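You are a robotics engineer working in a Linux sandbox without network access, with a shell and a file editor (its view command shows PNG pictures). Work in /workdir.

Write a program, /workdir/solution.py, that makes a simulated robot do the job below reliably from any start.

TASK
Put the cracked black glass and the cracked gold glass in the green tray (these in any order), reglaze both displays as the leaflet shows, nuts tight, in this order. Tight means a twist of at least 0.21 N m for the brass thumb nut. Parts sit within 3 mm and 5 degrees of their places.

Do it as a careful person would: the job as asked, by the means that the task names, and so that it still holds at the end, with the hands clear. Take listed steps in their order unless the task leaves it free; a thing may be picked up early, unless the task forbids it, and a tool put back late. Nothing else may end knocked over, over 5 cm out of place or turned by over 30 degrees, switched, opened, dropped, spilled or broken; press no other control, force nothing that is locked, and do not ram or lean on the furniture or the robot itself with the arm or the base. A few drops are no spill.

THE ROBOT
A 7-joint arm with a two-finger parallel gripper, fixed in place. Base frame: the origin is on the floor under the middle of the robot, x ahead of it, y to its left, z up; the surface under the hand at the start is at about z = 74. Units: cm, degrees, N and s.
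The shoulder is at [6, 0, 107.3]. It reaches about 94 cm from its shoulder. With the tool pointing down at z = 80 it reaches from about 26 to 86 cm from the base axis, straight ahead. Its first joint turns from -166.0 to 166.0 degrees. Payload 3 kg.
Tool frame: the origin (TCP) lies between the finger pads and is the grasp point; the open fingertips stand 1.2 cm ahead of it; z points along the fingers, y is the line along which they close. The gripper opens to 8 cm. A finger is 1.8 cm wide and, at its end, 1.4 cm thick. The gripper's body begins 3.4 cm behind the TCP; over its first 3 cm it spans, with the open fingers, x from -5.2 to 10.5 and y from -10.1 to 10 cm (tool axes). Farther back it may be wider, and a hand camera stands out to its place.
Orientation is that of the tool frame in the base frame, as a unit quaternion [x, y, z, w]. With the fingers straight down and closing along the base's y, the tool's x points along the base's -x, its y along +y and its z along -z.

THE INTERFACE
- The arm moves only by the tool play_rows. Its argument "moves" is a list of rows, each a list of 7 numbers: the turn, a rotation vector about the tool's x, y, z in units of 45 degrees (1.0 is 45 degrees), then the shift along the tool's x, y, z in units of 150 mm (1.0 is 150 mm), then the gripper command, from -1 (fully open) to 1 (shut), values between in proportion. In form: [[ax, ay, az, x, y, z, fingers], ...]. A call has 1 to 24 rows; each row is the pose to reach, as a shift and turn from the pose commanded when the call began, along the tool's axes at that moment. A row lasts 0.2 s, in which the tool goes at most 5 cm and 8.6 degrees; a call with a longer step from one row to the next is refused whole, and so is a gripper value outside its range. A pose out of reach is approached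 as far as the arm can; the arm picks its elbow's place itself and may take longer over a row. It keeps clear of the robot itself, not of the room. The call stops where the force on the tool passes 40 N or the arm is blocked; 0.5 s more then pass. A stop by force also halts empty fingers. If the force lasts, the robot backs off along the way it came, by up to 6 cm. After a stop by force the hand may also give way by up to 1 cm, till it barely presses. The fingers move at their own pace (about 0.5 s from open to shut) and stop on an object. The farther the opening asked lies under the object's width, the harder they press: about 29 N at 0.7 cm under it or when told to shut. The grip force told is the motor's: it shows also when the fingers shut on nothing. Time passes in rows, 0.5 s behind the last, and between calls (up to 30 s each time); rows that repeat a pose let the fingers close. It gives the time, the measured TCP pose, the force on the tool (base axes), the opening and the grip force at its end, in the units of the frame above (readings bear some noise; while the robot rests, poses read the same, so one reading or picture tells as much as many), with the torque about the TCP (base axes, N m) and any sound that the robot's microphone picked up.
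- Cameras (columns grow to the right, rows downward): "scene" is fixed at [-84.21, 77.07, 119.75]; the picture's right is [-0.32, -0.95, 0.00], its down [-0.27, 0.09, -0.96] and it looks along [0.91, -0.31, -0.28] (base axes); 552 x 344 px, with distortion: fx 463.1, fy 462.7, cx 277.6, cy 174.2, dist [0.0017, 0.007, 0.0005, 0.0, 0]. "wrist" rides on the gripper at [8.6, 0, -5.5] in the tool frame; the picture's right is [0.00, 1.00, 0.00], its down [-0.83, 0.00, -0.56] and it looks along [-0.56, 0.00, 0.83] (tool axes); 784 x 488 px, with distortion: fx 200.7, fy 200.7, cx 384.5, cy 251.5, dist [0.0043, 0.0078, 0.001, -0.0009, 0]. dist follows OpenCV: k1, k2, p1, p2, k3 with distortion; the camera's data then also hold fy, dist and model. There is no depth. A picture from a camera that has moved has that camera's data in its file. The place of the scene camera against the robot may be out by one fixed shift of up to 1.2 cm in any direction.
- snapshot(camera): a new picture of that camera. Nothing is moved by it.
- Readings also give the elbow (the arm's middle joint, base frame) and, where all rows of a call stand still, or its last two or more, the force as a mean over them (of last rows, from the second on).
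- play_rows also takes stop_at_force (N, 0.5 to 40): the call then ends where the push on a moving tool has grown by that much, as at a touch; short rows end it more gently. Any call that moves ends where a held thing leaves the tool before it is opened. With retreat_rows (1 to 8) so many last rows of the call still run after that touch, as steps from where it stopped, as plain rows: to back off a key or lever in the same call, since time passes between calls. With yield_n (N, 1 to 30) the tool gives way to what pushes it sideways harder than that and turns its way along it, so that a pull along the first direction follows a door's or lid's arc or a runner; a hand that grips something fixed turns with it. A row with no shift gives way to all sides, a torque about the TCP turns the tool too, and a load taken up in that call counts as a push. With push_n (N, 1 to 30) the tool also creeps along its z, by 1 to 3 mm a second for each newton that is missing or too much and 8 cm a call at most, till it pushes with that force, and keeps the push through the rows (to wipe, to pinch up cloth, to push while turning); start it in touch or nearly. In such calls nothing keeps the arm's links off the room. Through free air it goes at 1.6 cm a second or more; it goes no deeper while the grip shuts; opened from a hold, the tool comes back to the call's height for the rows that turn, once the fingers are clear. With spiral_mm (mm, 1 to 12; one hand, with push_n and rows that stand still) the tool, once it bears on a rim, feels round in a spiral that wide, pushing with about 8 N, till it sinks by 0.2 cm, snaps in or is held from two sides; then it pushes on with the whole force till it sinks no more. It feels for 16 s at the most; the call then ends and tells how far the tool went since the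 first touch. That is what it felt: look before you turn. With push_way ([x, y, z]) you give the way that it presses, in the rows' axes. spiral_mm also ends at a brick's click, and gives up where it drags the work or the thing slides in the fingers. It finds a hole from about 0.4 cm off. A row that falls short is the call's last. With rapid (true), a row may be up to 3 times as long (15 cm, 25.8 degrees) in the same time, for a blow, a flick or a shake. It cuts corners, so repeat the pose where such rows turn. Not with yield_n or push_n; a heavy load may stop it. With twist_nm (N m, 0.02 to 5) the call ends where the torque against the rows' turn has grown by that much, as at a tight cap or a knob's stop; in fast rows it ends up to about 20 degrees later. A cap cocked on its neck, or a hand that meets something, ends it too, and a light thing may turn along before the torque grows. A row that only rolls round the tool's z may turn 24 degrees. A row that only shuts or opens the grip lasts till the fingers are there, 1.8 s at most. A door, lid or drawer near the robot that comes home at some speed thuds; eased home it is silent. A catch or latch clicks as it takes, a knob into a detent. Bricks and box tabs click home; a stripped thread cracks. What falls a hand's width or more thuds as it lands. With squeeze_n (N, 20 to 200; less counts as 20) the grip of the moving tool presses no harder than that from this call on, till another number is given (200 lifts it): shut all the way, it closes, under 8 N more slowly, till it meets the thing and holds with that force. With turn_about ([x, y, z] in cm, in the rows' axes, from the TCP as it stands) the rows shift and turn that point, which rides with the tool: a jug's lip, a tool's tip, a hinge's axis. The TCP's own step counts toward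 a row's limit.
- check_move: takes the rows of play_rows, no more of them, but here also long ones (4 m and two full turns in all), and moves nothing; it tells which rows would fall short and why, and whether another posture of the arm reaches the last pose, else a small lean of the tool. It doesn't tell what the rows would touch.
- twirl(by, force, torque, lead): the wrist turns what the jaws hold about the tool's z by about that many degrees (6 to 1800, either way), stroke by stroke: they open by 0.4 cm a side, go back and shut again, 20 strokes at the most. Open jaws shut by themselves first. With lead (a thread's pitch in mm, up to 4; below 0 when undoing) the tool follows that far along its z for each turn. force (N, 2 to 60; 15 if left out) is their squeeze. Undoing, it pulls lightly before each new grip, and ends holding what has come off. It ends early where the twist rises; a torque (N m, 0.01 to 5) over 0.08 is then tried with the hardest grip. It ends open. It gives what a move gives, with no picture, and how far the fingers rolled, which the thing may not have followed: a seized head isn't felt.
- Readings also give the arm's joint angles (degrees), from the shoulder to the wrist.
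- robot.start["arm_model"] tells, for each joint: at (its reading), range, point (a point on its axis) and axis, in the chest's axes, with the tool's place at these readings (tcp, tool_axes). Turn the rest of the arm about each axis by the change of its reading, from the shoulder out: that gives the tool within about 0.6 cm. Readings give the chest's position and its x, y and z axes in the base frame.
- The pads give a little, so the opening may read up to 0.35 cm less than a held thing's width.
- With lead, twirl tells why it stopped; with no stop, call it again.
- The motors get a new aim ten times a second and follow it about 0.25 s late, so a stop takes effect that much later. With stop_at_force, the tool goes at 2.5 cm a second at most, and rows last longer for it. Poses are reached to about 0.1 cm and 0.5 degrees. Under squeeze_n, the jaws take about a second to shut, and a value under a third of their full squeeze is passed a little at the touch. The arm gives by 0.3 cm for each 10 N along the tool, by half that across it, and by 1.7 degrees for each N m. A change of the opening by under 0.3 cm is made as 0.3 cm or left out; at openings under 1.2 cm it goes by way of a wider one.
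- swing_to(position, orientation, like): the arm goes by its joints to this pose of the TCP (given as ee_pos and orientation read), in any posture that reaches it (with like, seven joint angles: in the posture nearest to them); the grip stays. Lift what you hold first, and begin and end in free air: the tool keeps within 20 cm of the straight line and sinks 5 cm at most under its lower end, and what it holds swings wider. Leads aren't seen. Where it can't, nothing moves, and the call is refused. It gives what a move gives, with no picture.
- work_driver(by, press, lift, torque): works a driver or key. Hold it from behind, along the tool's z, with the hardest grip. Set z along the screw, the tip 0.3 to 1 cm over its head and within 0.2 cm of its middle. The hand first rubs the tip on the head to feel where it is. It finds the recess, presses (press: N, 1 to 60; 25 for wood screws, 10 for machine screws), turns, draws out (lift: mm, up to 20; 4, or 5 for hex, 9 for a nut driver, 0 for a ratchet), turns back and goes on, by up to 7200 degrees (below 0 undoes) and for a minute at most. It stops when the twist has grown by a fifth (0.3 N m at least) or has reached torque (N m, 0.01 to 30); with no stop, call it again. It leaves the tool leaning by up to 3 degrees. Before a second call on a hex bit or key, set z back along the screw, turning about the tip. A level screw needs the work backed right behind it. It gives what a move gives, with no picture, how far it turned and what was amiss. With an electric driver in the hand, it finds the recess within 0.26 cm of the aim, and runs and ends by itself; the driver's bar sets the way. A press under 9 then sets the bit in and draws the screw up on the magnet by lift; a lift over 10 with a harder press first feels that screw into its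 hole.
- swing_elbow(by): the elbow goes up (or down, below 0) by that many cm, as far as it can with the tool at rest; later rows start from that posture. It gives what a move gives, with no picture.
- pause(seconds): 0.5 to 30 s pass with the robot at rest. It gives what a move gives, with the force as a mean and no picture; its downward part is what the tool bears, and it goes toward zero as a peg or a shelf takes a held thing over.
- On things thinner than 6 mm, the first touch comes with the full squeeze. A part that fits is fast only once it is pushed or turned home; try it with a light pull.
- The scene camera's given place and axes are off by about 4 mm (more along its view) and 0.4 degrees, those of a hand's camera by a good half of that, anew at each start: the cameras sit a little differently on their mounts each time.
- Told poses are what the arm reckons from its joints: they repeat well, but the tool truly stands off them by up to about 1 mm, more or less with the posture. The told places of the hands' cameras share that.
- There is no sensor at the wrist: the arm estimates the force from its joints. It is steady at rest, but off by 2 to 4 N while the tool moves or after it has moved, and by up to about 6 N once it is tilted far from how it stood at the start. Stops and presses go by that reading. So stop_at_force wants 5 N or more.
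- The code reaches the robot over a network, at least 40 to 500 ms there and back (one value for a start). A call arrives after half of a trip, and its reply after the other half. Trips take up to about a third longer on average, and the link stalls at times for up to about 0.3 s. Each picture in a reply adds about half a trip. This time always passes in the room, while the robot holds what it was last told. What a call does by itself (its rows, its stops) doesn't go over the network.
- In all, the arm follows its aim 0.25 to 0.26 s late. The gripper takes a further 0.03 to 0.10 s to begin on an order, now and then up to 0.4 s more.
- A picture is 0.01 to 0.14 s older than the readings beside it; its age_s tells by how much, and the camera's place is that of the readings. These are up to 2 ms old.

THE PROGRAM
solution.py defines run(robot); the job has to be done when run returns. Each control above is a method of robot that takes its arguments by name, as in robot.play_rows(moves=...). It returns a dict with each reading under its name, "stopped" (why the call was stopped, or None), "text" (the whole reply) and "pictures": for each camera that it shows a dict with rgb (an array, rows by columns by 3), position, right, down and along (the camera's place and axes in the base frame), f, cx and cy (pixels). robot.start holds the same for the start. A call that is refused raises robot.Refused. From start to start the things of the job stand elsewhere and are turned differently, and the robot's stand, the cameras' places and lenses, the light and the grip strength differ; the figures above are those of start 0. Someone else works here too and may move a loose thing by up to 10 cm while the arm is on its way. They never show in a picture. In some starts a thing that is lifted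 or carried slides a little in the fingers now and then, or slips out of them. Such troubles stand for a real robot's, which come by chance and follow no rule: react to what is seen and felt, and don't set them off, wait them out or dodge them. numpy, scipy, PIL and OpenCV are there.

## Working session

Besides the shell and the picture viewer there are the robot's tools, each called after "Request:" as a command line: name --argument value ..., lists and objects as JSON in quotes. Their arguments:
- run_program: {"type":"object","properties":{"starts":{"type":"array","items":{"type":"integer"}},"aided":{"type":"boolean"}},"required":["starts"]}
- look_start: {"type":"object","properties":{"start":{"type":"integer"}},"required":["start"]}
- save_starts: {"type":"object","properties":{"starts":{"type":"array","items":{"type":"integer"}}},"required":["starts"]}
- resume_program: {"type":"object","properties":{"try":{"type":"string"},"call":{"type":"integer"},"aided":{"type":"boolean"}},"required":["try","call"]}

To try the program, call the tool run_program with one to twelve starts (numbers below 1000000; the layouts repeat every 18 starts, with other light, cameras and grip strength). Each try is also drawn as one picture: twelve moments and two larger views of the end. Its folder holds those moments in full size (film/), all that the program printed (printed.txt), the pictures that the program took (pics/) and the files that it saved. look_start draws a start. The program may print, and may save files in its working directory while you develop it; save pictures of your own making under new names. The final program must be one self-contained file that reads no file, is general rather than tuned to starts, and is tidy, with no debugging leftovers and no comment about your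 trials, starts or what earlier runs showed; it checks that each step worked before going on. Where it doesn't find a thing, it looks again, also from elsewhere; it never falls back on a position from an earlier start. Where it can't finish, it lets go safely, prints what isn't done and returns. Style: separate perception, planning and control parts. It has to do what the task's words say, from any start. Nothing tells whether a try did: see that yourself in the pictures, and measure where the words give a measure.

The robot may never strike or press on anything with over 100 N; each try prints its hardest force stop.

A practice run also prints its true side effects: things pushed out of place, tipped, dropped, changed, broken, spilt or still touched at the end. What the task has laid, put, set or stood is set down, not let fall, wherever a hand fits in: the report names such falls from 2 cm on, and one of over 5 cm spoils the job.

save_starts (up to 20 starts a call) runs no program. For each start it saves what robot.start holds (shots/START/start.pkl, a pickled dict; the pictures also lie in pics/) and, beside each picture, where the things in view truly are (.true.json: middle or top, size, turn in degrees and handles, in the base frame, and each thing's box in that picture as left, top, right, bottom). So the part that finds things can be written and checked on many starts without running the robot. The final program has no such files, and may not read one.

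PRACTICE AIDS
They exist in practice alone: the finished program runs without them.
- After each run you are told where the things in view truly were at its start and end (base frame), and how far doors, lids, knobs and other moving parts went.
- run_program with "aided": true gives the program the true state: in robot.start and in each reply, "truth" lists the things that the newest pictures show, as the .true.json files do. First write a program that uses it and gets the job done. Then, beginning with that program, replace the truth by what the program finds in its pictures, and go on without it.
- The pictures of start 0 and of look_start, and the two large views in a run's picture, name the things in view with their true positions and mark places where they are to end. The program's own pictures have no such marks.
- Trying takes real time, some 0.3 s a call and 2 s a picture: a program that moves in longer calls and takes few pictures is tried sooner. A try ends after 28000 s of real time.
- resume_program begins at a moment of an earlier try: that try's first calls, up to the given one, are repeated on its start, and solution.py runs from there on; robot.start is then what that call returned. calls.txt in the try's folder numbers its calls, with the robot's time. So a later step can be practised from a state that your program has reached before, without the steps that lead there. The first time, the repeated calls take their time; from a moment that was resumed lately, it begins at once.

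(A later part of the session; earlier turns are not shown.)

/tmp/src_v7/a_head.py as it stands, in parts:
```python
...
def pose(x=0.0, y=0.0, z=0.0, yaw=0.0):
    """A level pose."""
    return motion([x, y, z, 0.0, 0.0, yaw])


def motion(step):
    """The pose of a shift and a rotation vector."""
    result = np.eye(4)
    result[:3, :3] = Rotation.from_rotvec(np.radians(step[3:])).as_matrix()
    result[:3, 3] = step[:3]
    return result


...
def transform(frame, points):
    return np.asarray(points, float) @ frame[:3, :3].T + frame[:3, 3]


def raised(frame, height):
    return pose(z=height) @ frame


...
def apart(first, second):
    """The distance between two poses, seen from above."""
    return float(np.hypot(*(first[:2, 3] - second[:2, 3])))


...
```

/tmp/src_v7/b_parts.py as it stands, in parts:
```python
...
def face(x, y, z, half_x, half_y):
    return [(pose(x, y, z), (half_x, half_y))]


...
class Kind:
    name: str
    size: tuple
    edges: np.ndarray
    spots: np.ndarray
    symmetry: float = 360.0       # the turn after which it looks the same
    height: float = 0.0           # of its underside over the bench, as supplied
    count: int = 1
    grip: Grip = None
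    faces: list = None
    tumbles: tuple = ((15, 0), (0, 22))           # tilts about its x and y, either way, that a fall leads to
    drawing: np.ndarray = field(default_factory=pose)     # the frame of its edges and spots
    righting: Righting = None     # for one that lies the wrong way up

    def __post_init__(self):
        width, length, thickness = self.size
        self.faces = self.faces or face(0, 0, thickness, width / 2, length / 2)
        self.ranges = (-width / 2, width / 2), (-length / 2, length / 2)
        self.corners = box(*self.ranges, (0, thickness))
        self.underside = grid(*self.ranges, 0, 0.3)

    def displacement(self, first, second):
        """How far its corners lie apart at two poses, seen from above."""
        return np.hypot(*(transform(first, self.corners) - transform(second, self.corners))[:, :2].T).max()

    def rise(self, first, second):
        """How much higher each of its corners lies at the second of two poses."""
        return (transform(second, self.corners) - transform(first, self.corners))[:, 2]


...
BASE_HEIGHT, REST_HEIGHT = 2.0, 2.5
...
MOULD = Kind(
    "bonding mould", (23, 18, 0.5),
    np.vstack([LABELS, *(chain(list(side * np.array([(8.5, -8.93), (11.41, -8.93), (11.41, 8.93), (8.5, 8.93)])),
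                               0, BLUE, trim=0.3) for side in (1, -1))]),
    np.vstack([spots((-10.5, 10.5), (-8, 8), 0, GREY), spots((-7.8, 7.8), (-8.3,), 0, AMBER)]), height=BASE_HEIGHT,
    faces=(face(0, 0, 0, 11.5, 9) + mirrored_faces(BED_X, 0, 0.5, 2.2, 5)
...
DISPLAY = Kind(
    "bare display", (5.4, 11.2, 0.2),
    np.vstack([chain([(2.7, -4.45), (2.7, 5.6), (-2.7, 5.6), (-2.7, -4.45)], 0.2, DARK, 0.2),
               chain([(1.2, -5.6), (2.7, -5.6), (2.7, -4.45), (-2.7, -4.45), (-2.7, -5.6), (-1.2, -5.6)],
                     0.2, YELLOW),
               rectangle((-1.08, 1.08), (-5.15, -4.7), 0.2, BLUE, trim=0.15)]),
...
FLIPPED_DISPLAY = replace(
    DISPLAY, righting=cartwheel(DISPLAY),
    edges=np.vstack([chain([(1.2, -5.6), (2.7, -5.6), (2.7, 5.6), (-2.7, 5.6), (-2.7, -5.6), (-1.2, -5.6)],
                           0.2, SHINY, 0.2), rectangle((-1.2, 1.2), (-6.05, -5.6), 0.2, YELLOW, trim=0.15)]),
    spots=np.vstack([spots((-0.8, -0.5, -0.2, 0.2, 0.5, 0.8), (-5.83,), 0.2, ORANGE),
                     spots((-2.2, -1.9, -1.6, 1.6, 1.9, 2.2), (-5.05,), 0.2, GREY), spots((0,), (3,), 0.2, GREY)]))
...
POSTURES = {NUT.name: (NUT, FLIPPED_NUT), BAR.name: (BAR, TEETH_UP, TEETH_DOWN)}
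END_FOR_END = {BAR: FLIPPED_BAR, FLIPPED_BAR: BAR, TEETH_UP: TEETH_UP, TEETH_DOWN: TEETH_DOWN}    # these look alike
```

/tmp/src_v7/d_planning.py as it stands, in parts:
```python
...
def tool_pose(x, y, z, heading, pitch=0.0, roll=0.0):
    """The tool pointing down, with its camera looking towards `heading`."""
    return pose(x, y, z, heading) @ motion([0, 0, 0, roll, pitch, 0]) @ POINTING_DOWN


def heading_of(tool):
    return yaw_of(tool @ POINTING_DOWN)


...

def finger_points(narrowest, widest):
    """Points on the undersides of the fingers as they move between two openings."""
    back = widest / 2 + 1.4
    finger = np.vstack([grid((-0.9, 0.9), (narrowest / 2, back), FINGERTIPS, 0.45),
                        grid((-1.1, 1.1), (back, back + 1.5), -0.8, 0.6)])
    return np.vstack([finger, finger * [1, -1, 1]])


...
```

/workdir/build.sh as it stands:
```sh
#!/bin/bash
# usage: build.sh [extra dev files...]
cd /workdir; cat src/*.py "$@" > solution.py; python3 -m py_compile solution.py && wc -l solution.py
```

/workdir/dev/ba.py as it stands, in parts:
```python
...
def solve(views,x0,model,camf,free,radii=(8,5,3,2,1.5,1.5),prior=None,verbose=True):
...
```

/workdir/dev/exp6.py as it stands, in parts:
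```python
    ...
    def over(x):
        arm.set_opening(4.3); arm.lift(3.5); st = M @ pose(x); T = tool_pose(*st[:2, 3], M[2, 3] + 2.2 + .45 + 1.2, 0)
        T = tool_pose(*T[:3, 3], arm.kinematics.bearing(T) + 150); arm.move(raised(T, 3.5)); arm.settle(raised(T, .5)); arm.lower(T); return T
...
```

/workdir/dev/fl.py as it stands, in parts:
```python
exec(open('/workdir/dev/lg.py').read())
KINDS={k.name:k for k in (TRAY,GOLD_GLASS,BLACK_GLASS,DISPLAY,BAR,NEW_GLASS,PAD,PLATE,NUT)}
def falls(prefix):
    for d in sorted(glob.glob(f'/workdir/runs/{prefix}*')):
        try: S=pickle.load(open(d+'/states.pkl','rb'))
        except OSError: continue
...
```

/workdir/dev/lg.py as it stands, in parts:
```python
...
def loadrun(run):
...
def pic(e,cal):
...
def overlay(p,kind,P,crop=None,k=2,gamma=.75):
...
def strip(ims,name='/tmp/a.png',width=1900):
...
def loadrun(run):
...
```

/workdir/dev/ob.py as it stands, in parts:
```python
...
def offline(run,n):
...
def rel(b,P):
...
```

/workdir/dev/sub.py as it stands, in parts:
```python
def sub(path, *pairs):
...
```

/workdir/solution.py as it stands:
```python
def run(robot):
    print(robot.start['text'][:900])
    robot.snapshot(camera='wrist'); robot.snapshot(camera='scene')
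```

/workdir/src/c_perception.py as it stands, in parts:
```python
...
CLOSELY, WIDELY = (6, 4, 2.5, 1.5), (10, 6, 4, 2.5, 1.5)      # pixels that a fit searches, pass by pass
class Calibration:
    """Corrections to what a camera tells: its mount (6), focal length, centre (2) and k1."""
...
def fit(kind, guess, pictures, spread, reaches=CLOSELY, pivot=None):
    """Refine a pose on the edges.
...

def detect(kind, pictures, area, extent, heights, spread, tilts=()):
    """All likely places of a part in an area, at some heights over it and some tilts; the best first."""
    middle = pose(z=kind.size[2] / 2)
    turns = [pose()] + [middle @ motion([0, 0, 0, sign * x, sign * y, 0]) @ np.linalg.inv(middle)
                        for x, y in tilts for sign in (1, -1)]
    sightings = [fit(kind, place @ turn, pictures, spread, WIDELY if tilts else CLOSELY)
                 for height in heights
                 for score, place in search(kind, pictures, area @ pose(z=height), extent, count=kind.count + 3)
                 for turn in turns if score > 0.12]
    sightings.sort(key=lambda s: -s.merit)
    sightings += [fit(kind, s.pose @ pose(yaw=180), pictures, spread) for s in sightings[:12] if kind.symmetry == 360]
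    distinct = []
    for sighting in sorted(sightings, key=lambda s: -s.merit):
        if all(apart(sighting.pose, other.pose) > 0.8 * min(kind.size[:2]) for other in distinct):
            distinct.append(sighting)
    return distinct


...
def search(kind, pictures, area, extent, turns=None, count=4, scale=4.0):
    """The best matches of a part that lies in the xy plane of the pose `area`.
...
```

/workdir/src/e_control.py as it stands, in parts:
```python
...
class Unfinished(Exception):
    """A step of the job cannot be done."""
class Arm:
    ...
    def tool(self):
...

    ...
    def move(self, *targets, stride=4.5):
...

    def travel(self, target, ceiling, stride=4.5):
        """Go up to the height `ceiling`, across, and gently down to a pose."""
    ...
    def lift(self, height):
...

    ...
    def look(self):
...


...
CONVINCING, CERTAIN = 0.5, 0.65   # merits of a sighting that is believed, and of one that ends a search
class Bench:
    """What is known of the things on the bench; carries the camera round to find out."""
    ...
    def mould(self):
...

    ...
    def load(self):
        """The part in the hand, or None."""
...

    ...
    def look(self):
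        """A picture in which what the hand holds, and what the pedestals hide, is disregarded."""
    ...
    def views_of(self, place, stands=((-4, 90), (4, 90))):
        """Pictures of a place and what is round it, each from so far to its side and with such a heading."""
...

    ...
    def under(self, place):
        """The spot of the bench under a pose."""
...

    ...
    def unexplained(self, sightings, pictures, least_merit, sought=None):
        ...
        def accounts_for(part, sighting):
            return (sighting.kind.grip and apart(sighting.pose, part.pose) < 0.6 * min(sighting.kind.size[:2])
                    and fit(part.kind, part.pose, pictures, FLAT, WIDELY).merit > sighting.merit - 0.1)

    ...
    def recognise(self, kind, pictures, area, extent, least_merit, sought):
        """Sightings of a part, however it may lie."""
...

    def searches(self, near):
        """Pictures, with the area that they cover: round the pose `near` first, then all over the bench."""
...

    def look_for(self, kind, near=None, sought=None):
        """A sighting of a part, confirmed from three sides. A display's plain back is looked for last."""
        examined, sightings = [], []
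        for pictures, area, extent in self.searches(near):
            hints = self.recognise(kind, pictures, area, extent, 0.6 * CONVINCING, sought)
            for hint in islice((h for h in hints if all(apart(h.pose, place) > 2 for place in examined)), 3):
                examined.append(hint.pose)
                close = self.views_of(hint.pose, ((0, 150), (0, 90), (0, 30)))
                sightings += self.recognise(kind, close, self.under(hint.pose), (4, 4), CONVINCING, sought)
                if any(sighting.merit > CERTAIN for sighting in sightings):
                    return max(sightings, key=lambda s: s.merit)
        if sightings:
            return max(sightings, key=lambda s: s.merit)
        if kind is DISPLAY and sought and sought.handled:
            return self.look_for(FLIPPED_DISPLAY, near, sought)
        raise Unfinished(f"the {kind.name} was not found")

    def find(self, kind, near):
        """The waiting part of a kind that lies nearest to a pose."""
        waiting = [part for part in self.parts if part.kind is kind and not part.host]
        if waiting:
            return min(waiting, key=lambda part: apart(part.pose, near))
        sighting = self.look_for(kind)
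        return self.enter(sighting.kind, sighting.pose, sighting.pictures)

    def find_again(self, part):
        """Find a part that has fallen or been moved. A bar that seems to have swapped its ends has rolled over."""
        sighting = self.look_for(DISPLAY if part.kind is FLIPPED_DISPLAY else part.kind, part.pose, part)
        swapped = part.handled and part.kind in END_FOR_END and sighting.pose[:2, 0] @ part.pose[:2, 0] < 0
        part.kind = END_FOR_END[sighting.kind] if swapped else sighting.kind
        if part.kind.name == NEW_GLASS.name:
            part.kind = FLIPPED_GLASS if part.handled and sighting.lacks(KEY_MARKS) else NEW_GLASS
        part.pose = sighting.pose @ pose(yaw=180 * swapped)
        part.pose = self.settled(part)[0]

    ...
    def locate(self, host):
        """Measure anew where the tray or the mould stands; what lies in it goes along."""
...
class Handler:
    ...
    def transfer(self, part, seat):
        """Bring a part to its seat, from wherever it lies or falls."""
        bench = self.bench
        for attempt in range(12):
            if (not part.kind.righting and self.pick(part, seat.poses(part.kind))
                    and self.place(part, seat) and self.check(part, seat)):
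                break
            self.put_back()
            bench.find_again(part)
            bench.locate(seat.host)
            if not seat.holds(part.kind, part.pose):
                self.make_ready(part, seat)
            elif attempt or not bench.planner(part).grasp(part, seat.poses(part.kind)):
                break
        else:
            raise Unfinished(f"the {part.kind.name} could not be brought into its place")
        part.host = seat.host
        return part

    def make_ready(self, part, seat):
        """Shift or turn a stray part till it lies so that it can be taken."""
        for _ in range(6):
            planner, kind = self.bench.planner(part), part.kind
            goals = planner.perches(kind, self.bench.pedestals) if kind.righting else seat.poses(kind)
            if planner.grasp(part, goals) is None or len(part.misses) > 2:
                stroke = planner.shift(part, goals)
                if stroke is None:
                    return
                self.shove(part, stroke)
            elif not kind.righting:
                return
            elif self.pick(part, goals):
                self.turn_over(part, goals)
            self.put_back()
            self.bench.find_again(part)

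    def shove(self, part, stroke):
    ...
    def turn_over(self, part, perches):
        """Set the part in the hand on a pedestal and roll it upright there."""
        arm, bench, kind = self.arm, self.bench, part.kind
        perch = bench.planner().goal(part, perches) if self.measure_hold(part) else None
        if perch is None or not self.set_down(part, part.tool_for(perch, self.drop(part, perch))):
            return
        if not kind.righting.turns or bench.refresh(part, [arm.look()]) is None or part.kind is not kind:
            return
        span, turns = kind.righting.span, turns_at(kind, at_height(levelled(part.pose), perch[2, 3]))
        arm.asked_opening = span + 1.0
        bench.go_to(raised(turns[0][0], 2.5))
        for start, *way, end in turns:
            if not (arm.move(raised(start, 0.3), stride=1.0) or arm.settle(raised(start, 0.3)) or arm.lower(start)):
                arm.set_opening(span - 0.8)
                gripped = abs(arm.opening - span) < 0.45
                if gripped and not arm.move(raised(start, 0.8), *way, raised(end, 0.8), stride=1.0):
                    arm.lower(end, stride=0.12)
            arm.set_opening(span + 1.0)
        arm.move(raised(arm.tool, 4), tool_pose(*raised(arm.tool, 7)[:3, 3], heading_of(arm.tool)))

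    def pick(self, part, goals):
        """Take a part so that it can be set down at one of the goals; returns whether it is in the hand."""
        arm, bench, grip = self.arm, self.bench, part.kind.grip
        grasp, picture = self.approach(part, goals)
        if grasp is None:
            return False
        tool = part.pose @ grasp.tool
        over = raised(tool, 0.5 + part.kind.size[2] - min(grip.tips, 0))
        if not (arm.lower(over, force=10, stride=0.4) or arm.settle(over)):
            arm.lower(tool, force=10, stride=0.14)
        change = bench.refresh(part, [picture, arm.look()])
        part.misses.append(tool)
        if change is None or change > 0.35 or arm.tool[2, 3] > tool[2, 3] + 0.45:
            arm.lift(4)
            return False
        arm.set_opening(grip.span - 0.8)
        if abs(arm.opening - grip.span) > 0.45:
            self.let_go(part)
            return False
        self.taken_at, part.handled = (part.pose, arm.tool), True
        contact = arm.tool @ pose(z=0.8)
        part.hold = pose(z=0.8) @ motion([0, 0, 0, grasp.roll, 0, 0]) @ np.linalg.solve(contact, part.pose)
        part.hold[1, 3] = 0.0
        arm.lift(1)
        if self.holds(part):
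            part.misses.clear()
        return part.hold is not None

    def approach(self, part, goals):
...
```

```bash
cd /workdir && python3 - <<'E'
exec(open('/workdir/dev/sub.py').read())
sub('src/c_perception.py',
(('def detect(kind','    sightings.sort(key=lambda s: -s.merit)\n    sightings +='),
'''def tilted(kind, turn):
    """A kind with its edges and spots as they lie after a slight turn, their heights rounded for the search."""
    edges, spots = kind.edges.copy(), kind.spots.copy()
    for rows in (edges, spots):
        rows[:, :3] = transform(turn, rows[:, :3])
        rows[:, 2] = np.round(2 * rows[:, 2]) / 2
    return replace(kind, edges=edges, spots=spots)


def detect(kind, pictures, area, extent, heights, spread, tilts=()):
    """All likely places of a part in an area, at some heights over it and some tilts; the best first."""
    def places(shape, height, count):
        matches = search(shape, pictures, area @ pose(z=height), extent, count=count)
        return [place for score, place in matches if score > 0.12]

    middle = pose(z=kind.size[2] / 2)
    turns = [middle @ motion([0, 0, 0, sign * x, sign * y, 0]) @ np.linalg.inv(middle)
             for x, y in tilts for sign in (1, -1)]
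    guesses = [place @ turn for height in heights for place in places(kind, height, kind.count + 3)
               for turn in [pose(), *turns]]
    for turn, floor in product(turns, (0, BASE_HEIGHT)) if kind.flat else ():
        propped = floor - transform(turn, kind.corners)[:, 2].min()
        guesses += [place @ turn for place in places(tilted(kind, turn), propped, kind.count + 1)]
    sightings = [fit(kind, guess, pictures, spread, WIDELY if tilts else CLOSELY) for guess in guesses]
'''))
sub('src/b_parts.py',
("    tumbles: tuple = ((15, 0), (0, 22))           # tilts","    tumbles: tuple = ((14, 0), (0, 22), (0, 45))  # tilts"),
("        self.faces = self.faces or face(","        self.flat = thickness < 1\n        self.faces = self.faces or face("))
E
cat dev/sub.py; sed -n '/^def tilted/,/^def calibrate/p' src/c_perception.py; grep -n "thickness > 1" src/*.py
```

```text
def sub(path, *pairs):
    s=open('/workdir/'+path).read()
    for a,b in pairs:
        if isinstance(a,tuple):
            i=s.index(a[0]); j=s.index(a[1],i) if a[1] else len(s); assert s.count(a[0])==1,(path,a); s=s[:i]+b+s[j:]; continue
        assert s.count(a)==1,(path,a,s.count(a))
        s=s.replace(a,b)
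    open('/workdir/'+path,'w').write(s)
def tilted(kind, turn):
    """A kind with its edges and spots as they lie after a slight turn, their heights rounded for the search."""
    edges, spots = kind.edges.copy(), kind.spots.copy()
    for rows in (edges, spots):
        rows[:, :3] = transform(turn, rows[:, :3])
        rows[:, 2] = np.round(2 * rows[:, 2]) / 2
    return replace(kind, edges=edges, spots=spots)


def detect(kind, pictures, area, extent, heights, spread, tilts=()):
    """All likely places of a part in an area, at some heights over it and some tilts; the best first."""
    def places(shape, height, count):
        matches = search(shape, pictures, area @ pose(z=height), extent, count=count)
        return [place for score, place in matches if score > 0.12]

    middle = pose(z=kind.size[2] / 2)
    turns = [middle @ motion([0, 0, 0, sign * x, sign * y, 0]) @ np.linalg.inv(middle)
             for x, y in tilts for sign in (1, -1)]
    guesses = [place @ turn for height in heights for place in places(kind, height, kind.count + 3)
               for turn in [pose(), *turns]]
    for turn, floor in product(turns, (0, BASE_HEIGHT)) if kind.flat else ():
        propped = floor - transform(turn, kind.corners)[:, 2].min()
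        guesses += [place @ turn for place in places(tilted(kind, turn), propped, kind.count + 1)]
    sightings = [fit(kind, guess, pictures, spread, WIDELY if tilts else CLOSELY) for guess in guesses]
    sightings.sort(key=lambda s: -s.merit)
    sightings += [fit(kind, s.pose @ pose(yaw=180), pictures, spread) for s in sightings[:12] if kind.symmetry == 360]
    distinct = []
    for sighting in sorted(sightings, key=lambda s: -s.merit):
        if all(apart(sighting.pose, other.pose) > 0.8 * min(kind.size[:2]) for other in distinct):
            distinct.append(sighting)
    return distinct


def calibrate(calibration, pictures, guess):
src/d_planning.py:269:            held, squared = np.linalg.solve(part.pose, raised(tool, rise)), roll if thickness > 1 else 0
```

```bash
cd /workdir && cat > /tmp/v2.py <<'E'
exec(open('/workdir/dev/ob.py').read())
b,part,seat=offline('068_start711',3)
M,cal,E=loadrun('068_start711'); D={e['call']:e for e in E}
def bl(e):
    b.arm.look=lambda: pic(e,cal); return b.look()
seated=[p for p in b.parts if p.kind is DISPLAY and p.host][0]; print(rel(b,seated.pose))
for cs,at in (((359,361,363),(-4.5,-3.3)),((371,373,376),(.3,-5.5)),((391,393,395),(2.3,-4)),((627,629,631),(2.8,-4.8))):
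    ps=[bl(D[c]) for c in cs]
    S=b.recognise(DISPLAY,ps,b.under(M@pose(*at)),(4,4),.45,part)
    s=fit(DISPLAY,seated.pose,ps,FLAT,WIDELY)
    print(cs,[(rel(b,x.pose),round(float(x.merit),2)) for x in S],'seated',rel(b,s.pose),round(float(s.merit),2))
    if S: ims=[overlay(p,DISPLAY,S[0].pose,None,3) for p in ps]
strip(ims)
E
python3 /tmp/v2.py
```

```text
(4.20 0.00 0.58 y0.0 t0.0,0.0)
(359, 361, 363) [('(-3.76 -3.25 -0.06 y0.2 t1.2,3.8)', 0.46)] seated (4.18 -0.04 0.55 y0.2 t0.0,0.0) 0.86
(371, 373, 376) [('(4.24 -3.26 0.31 y0.6 t4.9,0.2)', 0.58), ('(4.20 -3.29 0.53 y0.2 t0.0,0.0)', 0.52), ('(-3.75 -3.24 0.05 y-0.1 t2.9,0.9)', 0.49)] seated (4.19 -0.02 0.57 y0.2 t0.0,0.0) 0.96
(391, 393, 395) [] seated (4.17 -0.02 0.57 y0.2 t-0.0,0.0) 0.93
(627, 629, 631) [('(4.19 -3.28 0.37 y0.4 t4.5,2.2)', 0.55), ('(4.20 -3.25 0.55 y0.5 t-0.0,0.0)', 0.49)] seated (4.17 -0.03 0.57 y0.2 t-0.0,0.0) 0.9
```

```bash
cd /workdir && cat > /tmp/v4.py <<'E'
exec(open('/workdir/dev/fl.py').read())
from multiprocessing import Pool
cv2.setNumThreads(1)
cases=pickle.load(open('/tmp/fb.pkl','rb'))
seen=set(); C=[]
for c in cases:
    k=(c['id'].split('#')[0][4:],c['name'])
    if c['name']==DISPLAY.name or k not in seen: C.append(c); seen.add(k)
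def one(c):
    cal=Calibration(); cal.values=c['cal']; ps=[pic(e,cal) for e in c['es']]; M=c['M']
    area=M@pose(*np.linalg.solve(M,c['near'])[:2,3],-2)
    b=Bench(None); b.fixture.pose=M
    S=b.recognise(FLIPPED_DISPLAY,ps,area,(15,15),.3,None)[:2]
    def what(s):
        T=[t for t in c['es'][1]['truth'] if 'centre' in t]
        if not T: return '?'
        t=min(T,key=lambda t:apart(pose(*t['centre']),s.pose)); return f"{t['name'].split()[-1]}{apart(pose(*t['centre']),s.pose):.0f}"
    return c['id'],c['name'].split()[-1],round(c['t'].get('tilt',0)),*[f'{s.merit:.2f}/l{s.likeness:.2f}:{what(s)}' for s in S]
with Pool(2) as p:
    for r in p.imap(one,C): print(*r)
E
export OMP_NUM_THREADS=1 OPENBLAS_NUM_THREADS=1; time python3 /tmp/v4.py
```

```text
030_200#51 glass 10 0.58/l0.54:bar14 0.41/l0.54:glass15
030_201#52 glass 0 0.63/l0.54:tray11 0.39/l0.52:bar13
030_201#359 glass 21 0.58/l0.96:glass3 0.39/l1.00:mould3
030_202#52 glass 0 0.56/l0.89:tray17 0.44/l0.60:leaflet8
030_203#50 glass 18 0.76/l1.00:glass0 0.43/l0.54:glass14
030_203#159 glass 2 0.40/l0.46:glass1
030_203#260 display 20 0.50/l0.54:mould8 0.38/l0.58:rest9
030_203#813 glass 21 0.44/l0.54:glass8 0.41/l0.54:rest4
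030_203#846 pad 47 0.55/l0.85:glass2 0.39/l0.65:mould4
030_203#1270 nut 21 0.38/l0.54:display7 0.37/l0.54:glass5
030_204#50 glass 18 0.68/l0.78:glass1 0.41/l0.65:mould5
030_204#104 glass 2 0.56/l0.54:glass9 0.45/l0.46:glass1
030_204#205 display 0 0.55/l0.44:glass1 0.47/l0.52:mould6
030_204#287 bar 8 0.68/l1.00:leaflet11 0.42/l0.54:mould9
030_204#341 glass 26 0.56/l0.54:glass1 0.56/l0.60:display1
030_204#422 pad 19 0.65/l1.00:rest4 0.57/l0.60:glass1
030_205#52 glass 0 0.42/l0.54:glass11 0.41/l0.54:display15
030_206#103 glass 4 0.51/l0.54:bar12 0.50/l0.46:glass0
030_206#487 bar 10 0.38/l0.54:bar6 0.38/l0.54:display7
030_206#709 pad 2 0.40/l0.54:rest1 0.36/l0.54:rest3
030_207#50 glass 12 0.59/l0.54:tray14
030_207#104 glass 15 0.42/l0.42:glass1
030_207#273 bar 8 0.44/l1.00:mould3 0.42/l0.57:display6
030_207#550 pad 34 0.53/l0.38:glass1 0.37/l0.46:rest4
030_207#617 plate 8 0.56/l1.00:display2 0.48/l0.81:mould2
030_208#104 glass 4 0.37/l0.48:glass16
030_208#283 bar 9 0.63/l1.00:display4 0.50/l1.00:mould2
030_208#395 glass 23 0.61/l0.54:glass1 0.43/l0.54:glass6
030_208#428 pad 22 0.56/l0.54:display1 0.50/l0.77:mould2
030_208#578 nut 9 0.59/l0.54:glass1 0.41/l0.54:nut3
030_209#157 display 7 0.48/l0.69:mould5 0.40/l0.46:mould4
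030_209#178 display 0 0.53/l0.40:glass0 0.52/l0.50:glass0
030_209#319 glass 5 0.53/l0.88:mould4 0.49/l0.92:mould5
031_304#218 glass 21 0.39/l0.85:bar5 0.37/l0.81:mould2
031_309#104 display 22 0.55/l0.54:bar8 0.41/l0.46:mould4
041_124#1 bar 90 0.52/l0.62:mould2 0.38/l0.54:bar6
047_405#64 glass 15
048_500#429 plate 17 0.56/l0.96:mould2 0.38/l0.54:pad6
048_501#44 glass 14 0.53/l0.62:tray11
048_502#69 glass 0 0.56/l0.46:glass0 0.49/l0.54:glass15
048_502#383 pad 17 0.44/l0.54:display6 0.37/l0.54:display5
048_503#265 glass 161 0.56/l0.54:glass1 0.39/l0.85:mould2
048_504#165 display 2 0.53/l0.54:display1 0.39/l0.54:mould9
048_504#217 bar 8 0.47/l1.00:display2 0.36/l0.57:display6
048_504#365 glass 17 0.64/l0.65:display1 0.42/l0.54:bar6
048_505#315 pad 37 0.41/l0.54:rest2 0.39/l0.54:pad8
048_506#41 glass 0 0.86/l1.00:bar16 0.53/l0.62:bar17
048_508#93 glass 0 0.51/l0.65:glass12 0.44/l0.57:bar13
048_508#270 bar 90 0.48/l0.57:leaflet6 0.45/l0.54:display6
048_510#182 display 180 0.73/l1.00:display0 0.48/l0.52:mould7
048_511#44 glass 14 0.47/l0.70:tray11 0.40/l0.54:glass14
048_511#148 display 0 0.45/l0.69:mould5 0.44/l0.77:display1
052_511#22 display 0 0.60/l0.77:mould5 0.46/l0.65:mould6
068_703 glass 25 0.53/l1.00:? 0.41/l1.00:?
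real	2m58.741s
user	5m45.945s
sys	0m0.736s
```

```bash
cd /workdir && python3 - <<'E'
exec(open('/workdir/dev/sub.py').read())
sub('src/b_parts.py',
("END_FOR_END = {","OTHER_FACE = {DISPLAY: FLIPPED_DISPLAY, FLIPPED_DISPLAY: DISPLAY}\nEND_FOR_END = {"))
sub('src/d_planning.py',
("roll if thickness > 1 else 0","0 if kind.flat else roll"),
('''def finger_points(''','''def way_out(mould, part):
    """The shift that draws a part on the bench clear of the mould, which stands on feet and may overhang it."""
    points = transform(np.linalg.solve(mould, part.pose), part.kind.underside)
    depths = np.array(MOULD.size[:2]) / 2 + 0.5 - abs(points[:, :2])
    under = (depths > 0).all(1) & (points[:, 2] < 0.6 - BASE_HEIGHT)
    if not under.any():
        return np.zeros(2)
    axis = depths[under].max(0).argmin()
    return mould[:2, axis] * np.copysign(max(depths[under, axis].max(), 0.3), points[under, axis].mean())


def finger_points('''))
sub('src/e_control.py',
('''            return (sighting.kind.grip and apart(sighting.pose, part.pose) < 0.6 * min(sighting.kind.size[:2])
''','''            size = np.array(sighting.kind.size[:2])
            reach = 0.6 * (size if part.kind.name == sighting.kind.name else size.min())
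            return (sighting.kind.grip and np.hypot(*np.linalg.solve(sighting.pose, part.pose)[:2, 3] / reach) < 1
'''),
(('    def look_for(self','    def find(self, kind, near)'),
'''    def close_looks(self, kind, near, sought):
        """Look at the likely places of a part one by one, from three sides; yields the sightings at each."""
        examined = []
        for pictures, area, extent in self.searches(near):
            hints = self.recognise(kind, pictures, area, extent, 0.6 * CONVINCING, sought)
            for hint in islice((h for h in hints if all(apart(h.pose, place) > 2 for place in examined)), 3):
                examined.append(hint.pose)
                close = self.views_of(hint.pose, ((0, 150), (0, 90), (0, 30)))
                yield self.recognise(kind, close, self.under(hint.pose), (4, 4), CONVINCING, sought)

    def look_for(self, kind, near=None, sought=None):
        """The best sighting of a part. A display that was in the hand may show its other face."""
        kinds = [kind, OTHER_FACE[kind]] if kind in OTHER_FACE and sought and sought.handled else [kind]
        sightings = []
        for seen in (seen for each in kinds for seen in self.close_looks(each, near, sought)):
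            sightings += seen
            if any(sighting.merit > CERTAIN for sighting in seen):
                break
        if not sightings:
            raise Unfinished(f"the {kind.name} was not found")
        return max(sightings, key=lambda s: s.merit)

'''),
('''    def find_again(self, part):
        """Find a part that has fallen or been moved. A bar that seems to have swapped its ends has rolled over."""
        sighting = self.look_for(DISPLAY if part.kind is FLIPPED_DISPLAY else part.kind, part.pose, part)
''','''    def find_again(self, part, host):
        """Find a part that has fallen or been moved. A bar that seems to have swapped its ends has rolled over."""
        for each in dict.fromkeys([host, self.fixture]):
            self.locate(each)
        sighting = self.look_for(part.kind, part.pose, part)
'''),
('''            bench.find_again(part)
            bench.locate(seat.host)
''','''            bench.find_again(part, seat.host)
'''),
("            self.bench.find_again(part)\n","            self.bench.find_again(part, seat.host)\n"),
('''heading_of(arm.tool)))

    def pick(''','''heading_of(arm.tool)))
        part.kind = OTHER_FACE.get(kind, kind)

    def pick('''),
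('''        part.hold[1, 3] = 0.0
        arm.lift(1)
''','''        part.hold[1, 3] = 0.0
        clear = pose(*way_out(bench.mould, part)) @ arm.tool
        if apart(clear, arm.tool):
            arm.move(raised(clear, 0.1), stride=0.5)
        arm.lift(1)
'''))
E
ls shots | head -40; python3 - <<'E'
import pickle,glob
import numpy as np
for f in sorted(glob.glob('/workdir/shots/*/start.pkl'),key=lambda f:int(f.split('/')[-2])):
    s=pickle.load(open(f,'rb')); print(f.split('/')[-2],s['ee_pos'],s['joint angles'],s['orientation'])
print(s['arm_model'])
E
```

```text
0
1
10
11
12
13
14
15
16
17
2
3
4
5
6
7
8
9
0 [19.92, 48.06, 108.16] [73.5, -8.5, 0.4, 126.8, 0.1, 61.7, 73.8] [0.0, 1.0, 0.0, 0.0]
1 [18.87, 51.92, 107.87] [75.6, -2.5, 0.4, 120.3, 0.0, 62.2, 76.1] [0.0, 1.0, 0.0, 0.0]
2 [18.56, 50.86, 105.81] [75.9, -3.2, 0.3, 124.4, 0.0, 58.8, 76.2] [0.001, 1.0, 0.0, 0.0]
3 [14.56, 38.57, 104.21] [75.7, -24.9, 1.7, 148.7, 0.9, 56.1, 76.8] [0.0, 1.0, 0.0, 0.0]
4 [41.3, 37.75, 99.28] [45.5, 0.4, 1.4, 130.5, 0.0, 49.2, 46.9] [0.0, 1.0, 0.0, 0.0]
5 [25.57, 39.18, 102.84] [62.9, -15.9, 0.6, 142.7, 0.2, 53.1, 63.3] [0.0, 1.0, 0.0, 0.0]
6 [7.02, 41.47, 107.53] [69.0, -24.5, 18.1, 142.0, 8.4, 61.7, 81.7] [0.0, 1.0, -0.001, 0.0]
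7 [37.08, 31.35, 104.96] [45.1, -16.9, 0.1, 140.3, 0.1, 56.5, 45.2] [0.0, 1.0, 0.0, 0.0]
8 [5.55, 44.96, 101.74] [62.1, -14.6, 28.0, 141.4, 8.6, 51.8, 84.0] [0.0, 1.0, 0.001, 0.0]
9 [45.38, 17.18, 100.32] [23.5, -15.1, 0.1, 146.0, 0.0, 49.0, 23.5] [0.0, 1.0, 0.0, 0.0]
10 [51.57, 15.05, 99.81] [18.0, -6.1, 0.2, 137.3, 0.0, 48.8, 18.2] [-0.001, 1.0, 0.0, 0.0]
11 [36.24, 39.79, 103.28] [52.5, -5.6, 0.3, 131.1, 0.0, 54.5, 52.7] [0.0, 1.0, 0.0, 0.0]
12 [43.06, 22.36, 107.5] [28.9, -20.0, 2.0, 139.3, 0.8, 60.6, 30.5] [0.0, 1.0, 0.0, 0.0]
13 [42.76, -0.94, 98.77] [-0.6, -25.0, -1.0, 157.6, -0.5, 47.4, -1.1] [0.0, 1.0, 0.0, 0.0]
14 [20.31, 38.0, 105.87] [68.0, -23.9, 1.3, 145.3, 0.6, 58.7, 68.8] [0.0, 1.0, 0.0, 0.0]
15 [38.5, 15.73, 108.29] [23.8, -34.2, 1.8, 149.7, 1.2, 64.4, 24.6] [-0.002, 1.0, 0.001, 0.001]
16 [44.23, 17.31, 101.97] [24.3, -18.4, 0.0, 146.5, 0.0, 51.9, 24.3] [-0.001, 1.0, 0.0, 0.0]
17 [35.26, 43.51, 105.52] [55.8, -3.0, 0.3, 124.6, 0.0, 58.4, 56.0] [-0.001, 1.0, 0.0, 0.0]
{'at': [55.82, -3.03, 0.27, 124.61, 0.0, 58.41, 56.04], 'range': [[-164.0, 164.0], [-99.0, 99.0], [-164.0, 164.0], [6.0, 174.0], [-164.0, 164.0], [-33.0, 179.0], [-209.0, 119.0]], 'point': [[6.0, 0.0, 0.0], [6.0, 0.0, 0.0], [5.06, -1.38, 31.56], [9.66, 5.46, 31.99], [30.32, 36.19, 18.91], [30.32, 36.19, 18.91], [35.23, 43.5, 8.21]], 'axis': [[0.0, 0.0, 1.0], [-0.8273, 0.5617, 0.0], [-0.0297, -0.0437, 0.9986], [-0.83, 0.5578, -0.0002], [0.4753, 0.707, -0.5237], [-0.83, 0.5578, -0.0003], [0.0004, 0.0, -1.0]], 'slides': [False, False, False, False, False, False, False], 'tcp': [35.24, 43.5, -1.79], 'tool_axes': [[-1.0, -0.001, -0.0004], [-0.001, 1.0, 0.0], [0.0004, 0.0, -1.0]]}
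```

Request:
save_starts --starts '[900,901,902,903,904,905,906,907,908,909,910,911,912,913,914,915,916,917,918,700]'

```text
shots/900: start.pkl, pics/000_scene.true.json, pics/000_wrist.true.json
shots/901: start.pkl, pics/000_scene.true.json, pics/000_wrist.true.json
shots/902: start.pkl, pics/000_scene.true.json, pics/000_wrist.true.json
shots/903: start.pkl, pics/000_scene.true.json, pics/000_wrist.true.json
shots/904: start.pkl, pics/000_scene.true.json, pics/000_wrist.true.json
shots/905: start.pkl, pics/000_scene.true.json, pics/000_wrist.true.json
shots/906: start.pkl, pics/000_scene.true.json, pics/000_wrist.true.json
shots/907: start.pkl, pics/000_scene.true.json, pics/000_wrist.true.json
shots/908: start.pkl, pics/000_scene.true.json, pics/000_wrist.true.json
shots/909: start.pkl, pics/000_scene.true.json, pics/000_wrist.true.json
shots/910: start.pkl, pics/000_scene.true.json, pics/000_wrist.true.json
shots/911: start.pkl, pics/000_scene.true.json, pics/000_wrist.true.json
shots/912: start.pkl, pics/000_scene.true.json, pics/000_wrist.true.json
shots/913: start.pkl, pics/000_scene.true.json, pics/000_wrist.true.json
shots/914: start.pkl, pics/000_scene.true.json, pics/000_wrist.true.json
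shots/915: start.pkl, pics/000_scene.true.json, pics/000_wrist.true.json
shots/916: start.pkl, pics/000_scene.true.json, pics/000_wrist.true.json
shots/917: start.pkl, pics/000_scene.true.json, pics/000_wrist.true.json
shots/918: start.pkl, pics/000_scene.true.json, pics/000_wrist.true.json
shots/700: start.pkl, pics/000_scene.true.json, pics/000_wrist.true.json
```

```bash
cd /workdir && python3 - <<'E'
import pickle,glob
import numpy as np
for f in sorted(glob.glob('/workdir/shots/[79]??/start.pkl'),key=lambda f:int(f.split('/')[-2])):
    s=pickle.load(open(f,'rb')); print(f.split('/')[-2],s['ee_pos'],s['joint angles'])
E
cat runs/069_start700/trace.txt | cut -c1-220 | head -30; cat dev/ik.py | head -40
```

```text
700 [-12.71, 35.24, 109.12] [55.5, -47.3, 52.1, 140.4, 36.7, 76.5, 86.7]
900 [36.64, 42.38, 104.6] [53.6, -2.7, 0.5, 125.6, 0.1, 57.0, 54.2]
901 [48.25, 18.13, 102.51] [22.0, -11.7, 1.2, 139.0, 0.3, 52.8, 22.9]
902 [9.82, 50.18, 108.13] [70.2, -8.2, 14.9, 126.2, 2.4, 61.8, 83.8]
903 [33.13, 45.12, 105.99] [58.5, -2.9, 0.5, 123.7, 0.0, 59.2, 59.0]
904 [16.81, 39.01, 99.07] [74.1, -18.2, 0.4, 151.2, 0.2, 47.1, 74.3]
905 [39.32, 11.76, 103.89] [24.0, -33.0, -4.4, 155.5, -2.9, 57.6, 21.8]
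906 [35.97, 42.85, 104.28] [54.6, -2.4, 0.5, 125.7, 0.1, 56.8, 54.9]
907 [17.5, 33.54, 101.34] [70.1, -30.5, 1.0, 157.7, 0.6, 52.8, 70.5]
908 [18.29, 52.43, 99.87] [76.0, 3.2, 0.8, 125.8, -0.1, 51.0, 76.8]
909 [29.96, 38.31, 98.23] [57.6, -9.1, 0.4, 143.3, 0.1, 45.9, 57.9]
910 [48.16, 6.02, 99.36] [7.9, -14.8, 0.2, 147.4, 0.1, 47.5, 8.1]
911 [39.82, 10.07, 105.9] [17.2, -34.5, -0.5, 153.5, -0.4, 60.9, 16.8]
912 [34.47, 44.1, 103.73] [57.1, -1.7, 0.1, 125.9, 0.0, 55.8, 57.1]
913 [46.76, -15.07, 104.07] [0.1, -18.4, -19.7, 142.1, -7.4, 55.6, -14.5]
914 [46.72, 26.58, 108.79] [33.0, -11.3, 0.1, 128.8, 0.0, 62.4, 33.1]
915 [40.6, 33.14, 102.12] [43.8, -8.2, 0.0, 135.9, 0.0, 52.4, 43.8]
916 [33.12, 35.44, 108.34] [55.4, -17.9, -2.7, 136.1, -0.9, 62.0, 53.4]
917 [11.9, 36.57, 104.94] [78.6, -30.2, 2.0, 151.7, 1.5, 58.6, 79.7]
918 [-6.86, 42.77, 101.14] [69.7, -15.9, 36.4, 142.1, 12.2, 51.6, 97.2]
[-12.71, 35.24, 109.12] [55.5, -47.3, 52.1, 140.4, 36.7, 76.5, 86.7] {'at': [55.47, -47.3, 52.15, 140.43, 36.66, 76.45, 86.67], 'range': [[-164.0, 164.0], [-99.0, 99.0], [-164.0, 164.0], [6.0, 174.0], [-164.0, 164.0], [-
start
play 2 [-12.7   35.25 109.12] [55.5, -47.3, 52.1, 140.4, 36.7, 76.5, 86.7] None
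  #3 SHORT play<travel<go_to t's body; short by 1.0 cm and 1.0 degrees)
joints allow a turn about the tool's z of: [70.0, 0.0]
chest position: [-0.02, -0.01, 107.29]
chest axes: [[1.0, 0.0, 0.0], [0.0, 1.0, 0.0], [0.0, 0.0, 1.0]]
play 3 [ -5.75  36.79 107.56] [28.3, -71.8, 59.1, 141.3, 54.9, 93.6, 54.4] the arm fell short
  #5 SHORT play<travel<go_to t's body; short by 1.4 cm and 1.0 degrees)
joints allow a turn about the tool's z of: [70.0, 0.0]
chest position: [-0.02, -0.01, 107.29]
chest axes: [[1.0, 0.0, 0.0], [0.0, 1.0, 0.0], [0.0, 0.0, 1.0]]
play 5 [ -5.8   36.78 107.56] [28.4, -72.0, 59.2, 141.3, 54.9, 93.6, 54.6] the arm fell short
  #7 SHORT play<travel<go_to t's body; short by 1.3 cm and 1.0 degrees)
joints allow a turn about the tool's z of: [70.0, 0.0]
chest position: [-0.02, -0.01, 107.29]
chest axes: [[1.0, 0.0, 0.0], [0.0, 1.0, 0.0], [0.0, 0.0, 1.0]]
play 7 [ -5.8   36.78 107.56] [28.4, -72.0, 59.2, 141.3, 54.9, 93.6, 54.6] the arm fell short
  #9 SHORT play<travel<go_to t's body; short by 0.8 cm and 2.0 degrees)
joints allow a turn about the tool's z of: [70.0, 0.0]
chest position: [-0.02, -0.01, 107.29]
chest axes: [[1.0, 0.0, 0.0], [0.0, 1.0, 0.0], [0.0, 0.0, 1.0]]
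play 9 [ -5.8   36.78 107.56] [28.4, -72.0, 59.2, 141.3, 54.9, 93.6, 54.6] the arm fell short
  #11 SHORT play<travel<go_to t's body; short by 0.8 cm and 2.0 degrees)
joints allow a turn about the tool's z of: [70.0, 0.0]
chest position: [-0.02, -0.01, 107.29]
chest axes: [[1.0, 0.0, 0.0], [0.0, 1.0, 0.0], [0.0, 0.0, 1.0]]
play 11 [ -5.8   36.78 107.56] [28.4, -72.0, 59.2, 141.3, 54.9, 93.6, 54.6] the arm fell short
real 12s cpu 4s pictures 5
exec(open('/workdir/dev/ob.py').read())
AM=pickle.load(open(sorted(glob.glob('/workdir/shots/*/start.pkl'))[0],'rb'))['arm_model']
at,rng,pt,ax=[np.array(AM[k],float) for k in ('at','range','point','axis')]
T0=np.eye(4); T0[:3,:3]=np.array(AM['tool_axes']).T; T0[:3,3]=AM['tcp']
def fk(q):
    T=pose(0,0,107.3); el=None
    for i in range(7):
        if i==3: el=transform(T,pt[3])
        T=T@pose(*pt[i])@motion([0,0,0,*(ax[i]*(q[i]-at[i]))])@pose(*-pt[i])
    return T@T0,el
def follow(tools,q):
    out=[]
    for t in tools:
        q0=q.copy()
        r=least_squares(lambda x:np.r_[step_between(t,fk(x)[0])*[10,10,10,3,3,3],0.02*(x-q0)],np.clip(q,rng[:,0]+.1,rng[:,1]-.1),bounds=(rng[:,0],rng[:,1]),max_nfev=30); q=r.x
        out.append((np.abs(step_between(t,fk(q)[0])).max(),q,fk(q)[1]))
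    return out
```

View /workdir/shots/700/pics/000_scene.png

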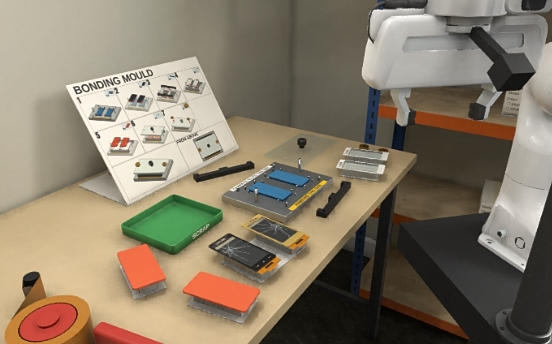

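```bash
cd /workdir && cat > /tmp/t1.py <<'E'

def run(robot):
    st = robot.start; st.setdefault('arm_model', dict(point=[[5.97, 0, 0]]))
    if 'wrist' not in (st.get('pictures') or {}): st['pictures'] = robot.snapshot(camera='wrist')['pictures']
    arm = Arm(robot)
    def show(n, r=None): print(n, arm.tool[:3, 3].round(1), arm.reading['joint angles'], arm.reading['elbow'], arm.reading['t'], r, arm.reading['text'].split('\n')[-1][:200])
    show('start')
    arm.reading = robot.swing_elbow(by=30); arm.aim = arm.tool; show('elbow')
    show('travel', arm.travel(tool_pose(54, 11, 100, 0), 100))
    try:
        t = tool_pose(40, 25, 108, 0)
        arm.reading = robot.swing_to(position=t[:3, 3].tolist(), orientation=Rotation.from_matrix(t[:3, :3]).as_quat().tolist(), like=[36, -10, 0, 135, 0, 55, 36]); arm.aim = arm.tool; show('swing')
    except robot.Refused as e: print('refused', e)
    show('travel', arm.travel(tool_pose(54, 11, 100, 0), 100))
    arm.reading = robot.swing_elbow(by=30); arm.aim = arm.tool; show('elbow')
E
./build.sh /tmp/t1.py
```

```text
1910 solution.py
```

Request:
resume_program --try "069_start700" --call 3

```text
start 700: the program ran to its end; ended at 8 s after 6 calls; force stops 0; side effects: none; picture: runs/074_start700/film.png
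truly, at the start (base frame, cm): cracked black glass middle [9.5, 57.2, 76.8], turned -50.0 degrees; scrap top [25.1, 69.7, 74.4], turned -43.0 degrees; cracked gold glass middle [15.4, 50.1, 76.8], turned -50.0 degrees; bare display middle [8.3, 56.2, 76.6], turned -50.0 degrees; new white glass middle [40.8, 21.0, 76.6], turned -31.0 degrees; orange press pad middle [-0.4, 61.9, 76.7], turned -36.0 degrees; black guide bar middle [49.5, 56.4, 74.7], turned 109.0 degrees; bare display middle [14.2, 49.1, 76.6], turned -50.0 degrees; new white glass middle [48.7, 16.3, 76.6], turned -31.0 degrees; orange press pad middle [9.3, 75.3, 76.7], turned -71.0 degrees; black guide bar middle [28.9, 32.3, 74.7], turned 140.0 degrees; clear press plate middle [61.4, 31.6, 75.7], turned -45.0 degrees; brass thumb nut middle [57.0, 13.2, 74.7], turned -40.0 degrees; brass thumb nut middle [52.6, 9.0, 74.7], turned 116.0 degrees; press pad rest middle [-0.4, 61.9, 75.2], turned -36.0 degrees
truly, at the end (base frame, cm): cracked black glass middle [9.5, 57.2, 76.8], turned -50.0 degrees; scrap top [25.1, 69.7, 74.4], turned -43.0 degrees; cracked gold glass middle [15.4, 50.1, 76.8], turned -50.0 degrees; bare display middle [8.3, 56.2, 76.6], turned -50.0 degrees; new white glass middle [40.8, 21.0, 76.6], turned -31.0 degrees; orange press pad middle [-0.4, 61.9, 76.7], turned -36.0 degrees; black guide bar middle [49.5, 56.4, 74.7], turned 109.0 degrees; bare display middle [14.2, 49.1, 76.6], turned -50.0 degrees; new white glass middle [48.7, 16.3, 76.6], turned -31.0 degrees; orange press pad middle [9.3, 75.3, 76.7], turned -71.0 degrees; black guide bar middle [28.9, 32.3, 74.7], turned 140.0 degrees; clear press plate middle [61.4, 31.6, 75.7], turned -45.0 degrees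; brass thumb nut middle [57.0, 13.2, 74.7], turned -40.0 degrees; brass thumb nut middle [52.6, 9.0, 74.7], turned 116.0 degrees; display rest middle [11.2, 52.6, 75.2], turned -50.0 degrees; press pad rest middle [-0.4, 61.9, 75.2], turned -36.0 degrees
start [-12.7  35.2 109.1] [55.5, -47.3, 52.1, 140.4, 36.7, 76.5, 86.7] [-10.61, -12.59, 132.49] 2.4 None chest axes: [[1.0, 0.0, 0.0], [0.0, 1.0, 0.0], [0.0, 0.0, 1.0]]
elbow [-12.7  35.2 109.1] [57.8, -45.3, 50.7, 140.7, 34.8, 75.0, 88.3] [-9.4, -12.5, 133.2] 3.5 None chest axes: [[1.0, 0.0, 0.0], [0.0, 1.0, 0.0], [0.0, 0.0, 1.0]]
travel [ -1.7  31.2 107.6] [28.9, -82.4, 52.8, 150.2, 53.6, 100.7, 52.7] [-24.01, -9.09, 116.41] 6.1 the arm fell short chest axes: [[1.0, 0.0, -0.0001], [0.0, 1.0, 0.0], [0.0001, 0.0, 1.0]]
refused it found no way there; nothing moved
travel [ -1.7  31.2 107.6] [28.9, -82.5, 52.8, 150.1, 53.5, 100.7, 52.7] [-24.01, -9.09, 116.41] 7.2 the arm fell short chest axes: [[1.0, 0.0, 0.0], [0.0, 1.0, 0.0], [0.0, 0.0, 1.0]]
elbow [ -1.7  31.2 107.6] [28.9, -82.5, 52.8, 150.1, 53.5, 100.7, 52.7] [-24.01, -9.09, 116.41] 8.0 None chest axes: [[1.0, 0.0, 0.0], [0.0, 1.0, 0.0], [0.0, 0.0, 1.0]]
```

```bash
cd /workdir && cat > /tmp/t1.py <<'E'

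def run(robot):
    st = robot.start; st.setdefault('arm_model', dict(point=[[5.97, 0, 0]]))
    if 'wrist' not in (st.get('pictures') or {}): st['pictures'] = robot.snapshot(camera='wrist')['pictures']
    arm = Arm(robot)
    def show(n, r=None): print(n, arm.tool[:3, 3].round(1), arm.reading['joint angles'], arm.reading['elbow'], arm.reading['t'], r, arm.reading['text'].split('\n')[-1][:100])
    show('start')
    for b in (70, 45):
      try:
        t = pose(6, yaw=b) @ tool_pose(48, 0, 109, -b)
        arm.reading = robot.swing_to(position=t[:3, 3].tolist(), orientation=Rotation.from_matrix(t[:3, :3]).as_quat().tolist(), like=[b, -10, 0, 135, 0, 55, b]); arm.aim = arm.tool; show('swing')
        break
      except robot.Refused as e: print('refused', e)
    for t in (tool_pose(35, 47, 98, 50), tool_pose(-5, 60, 90, 50), tool_pose(57, 13, 90, 50), tool_pose(15, 33, 90, 50), tool_pose(40, 0, 90, 50),tool_pose(15, 33, 90, 140), tool_pose(40, 0, 90, 50)):
        show('travel', arm.travel(t, 90))
    arm.reading = robot.swing_elbow(by=30); arm.aim = arm.tool; show('elbow')
E
./build.sh /tmp/t1.py
```

```text
1911 solution.py
```

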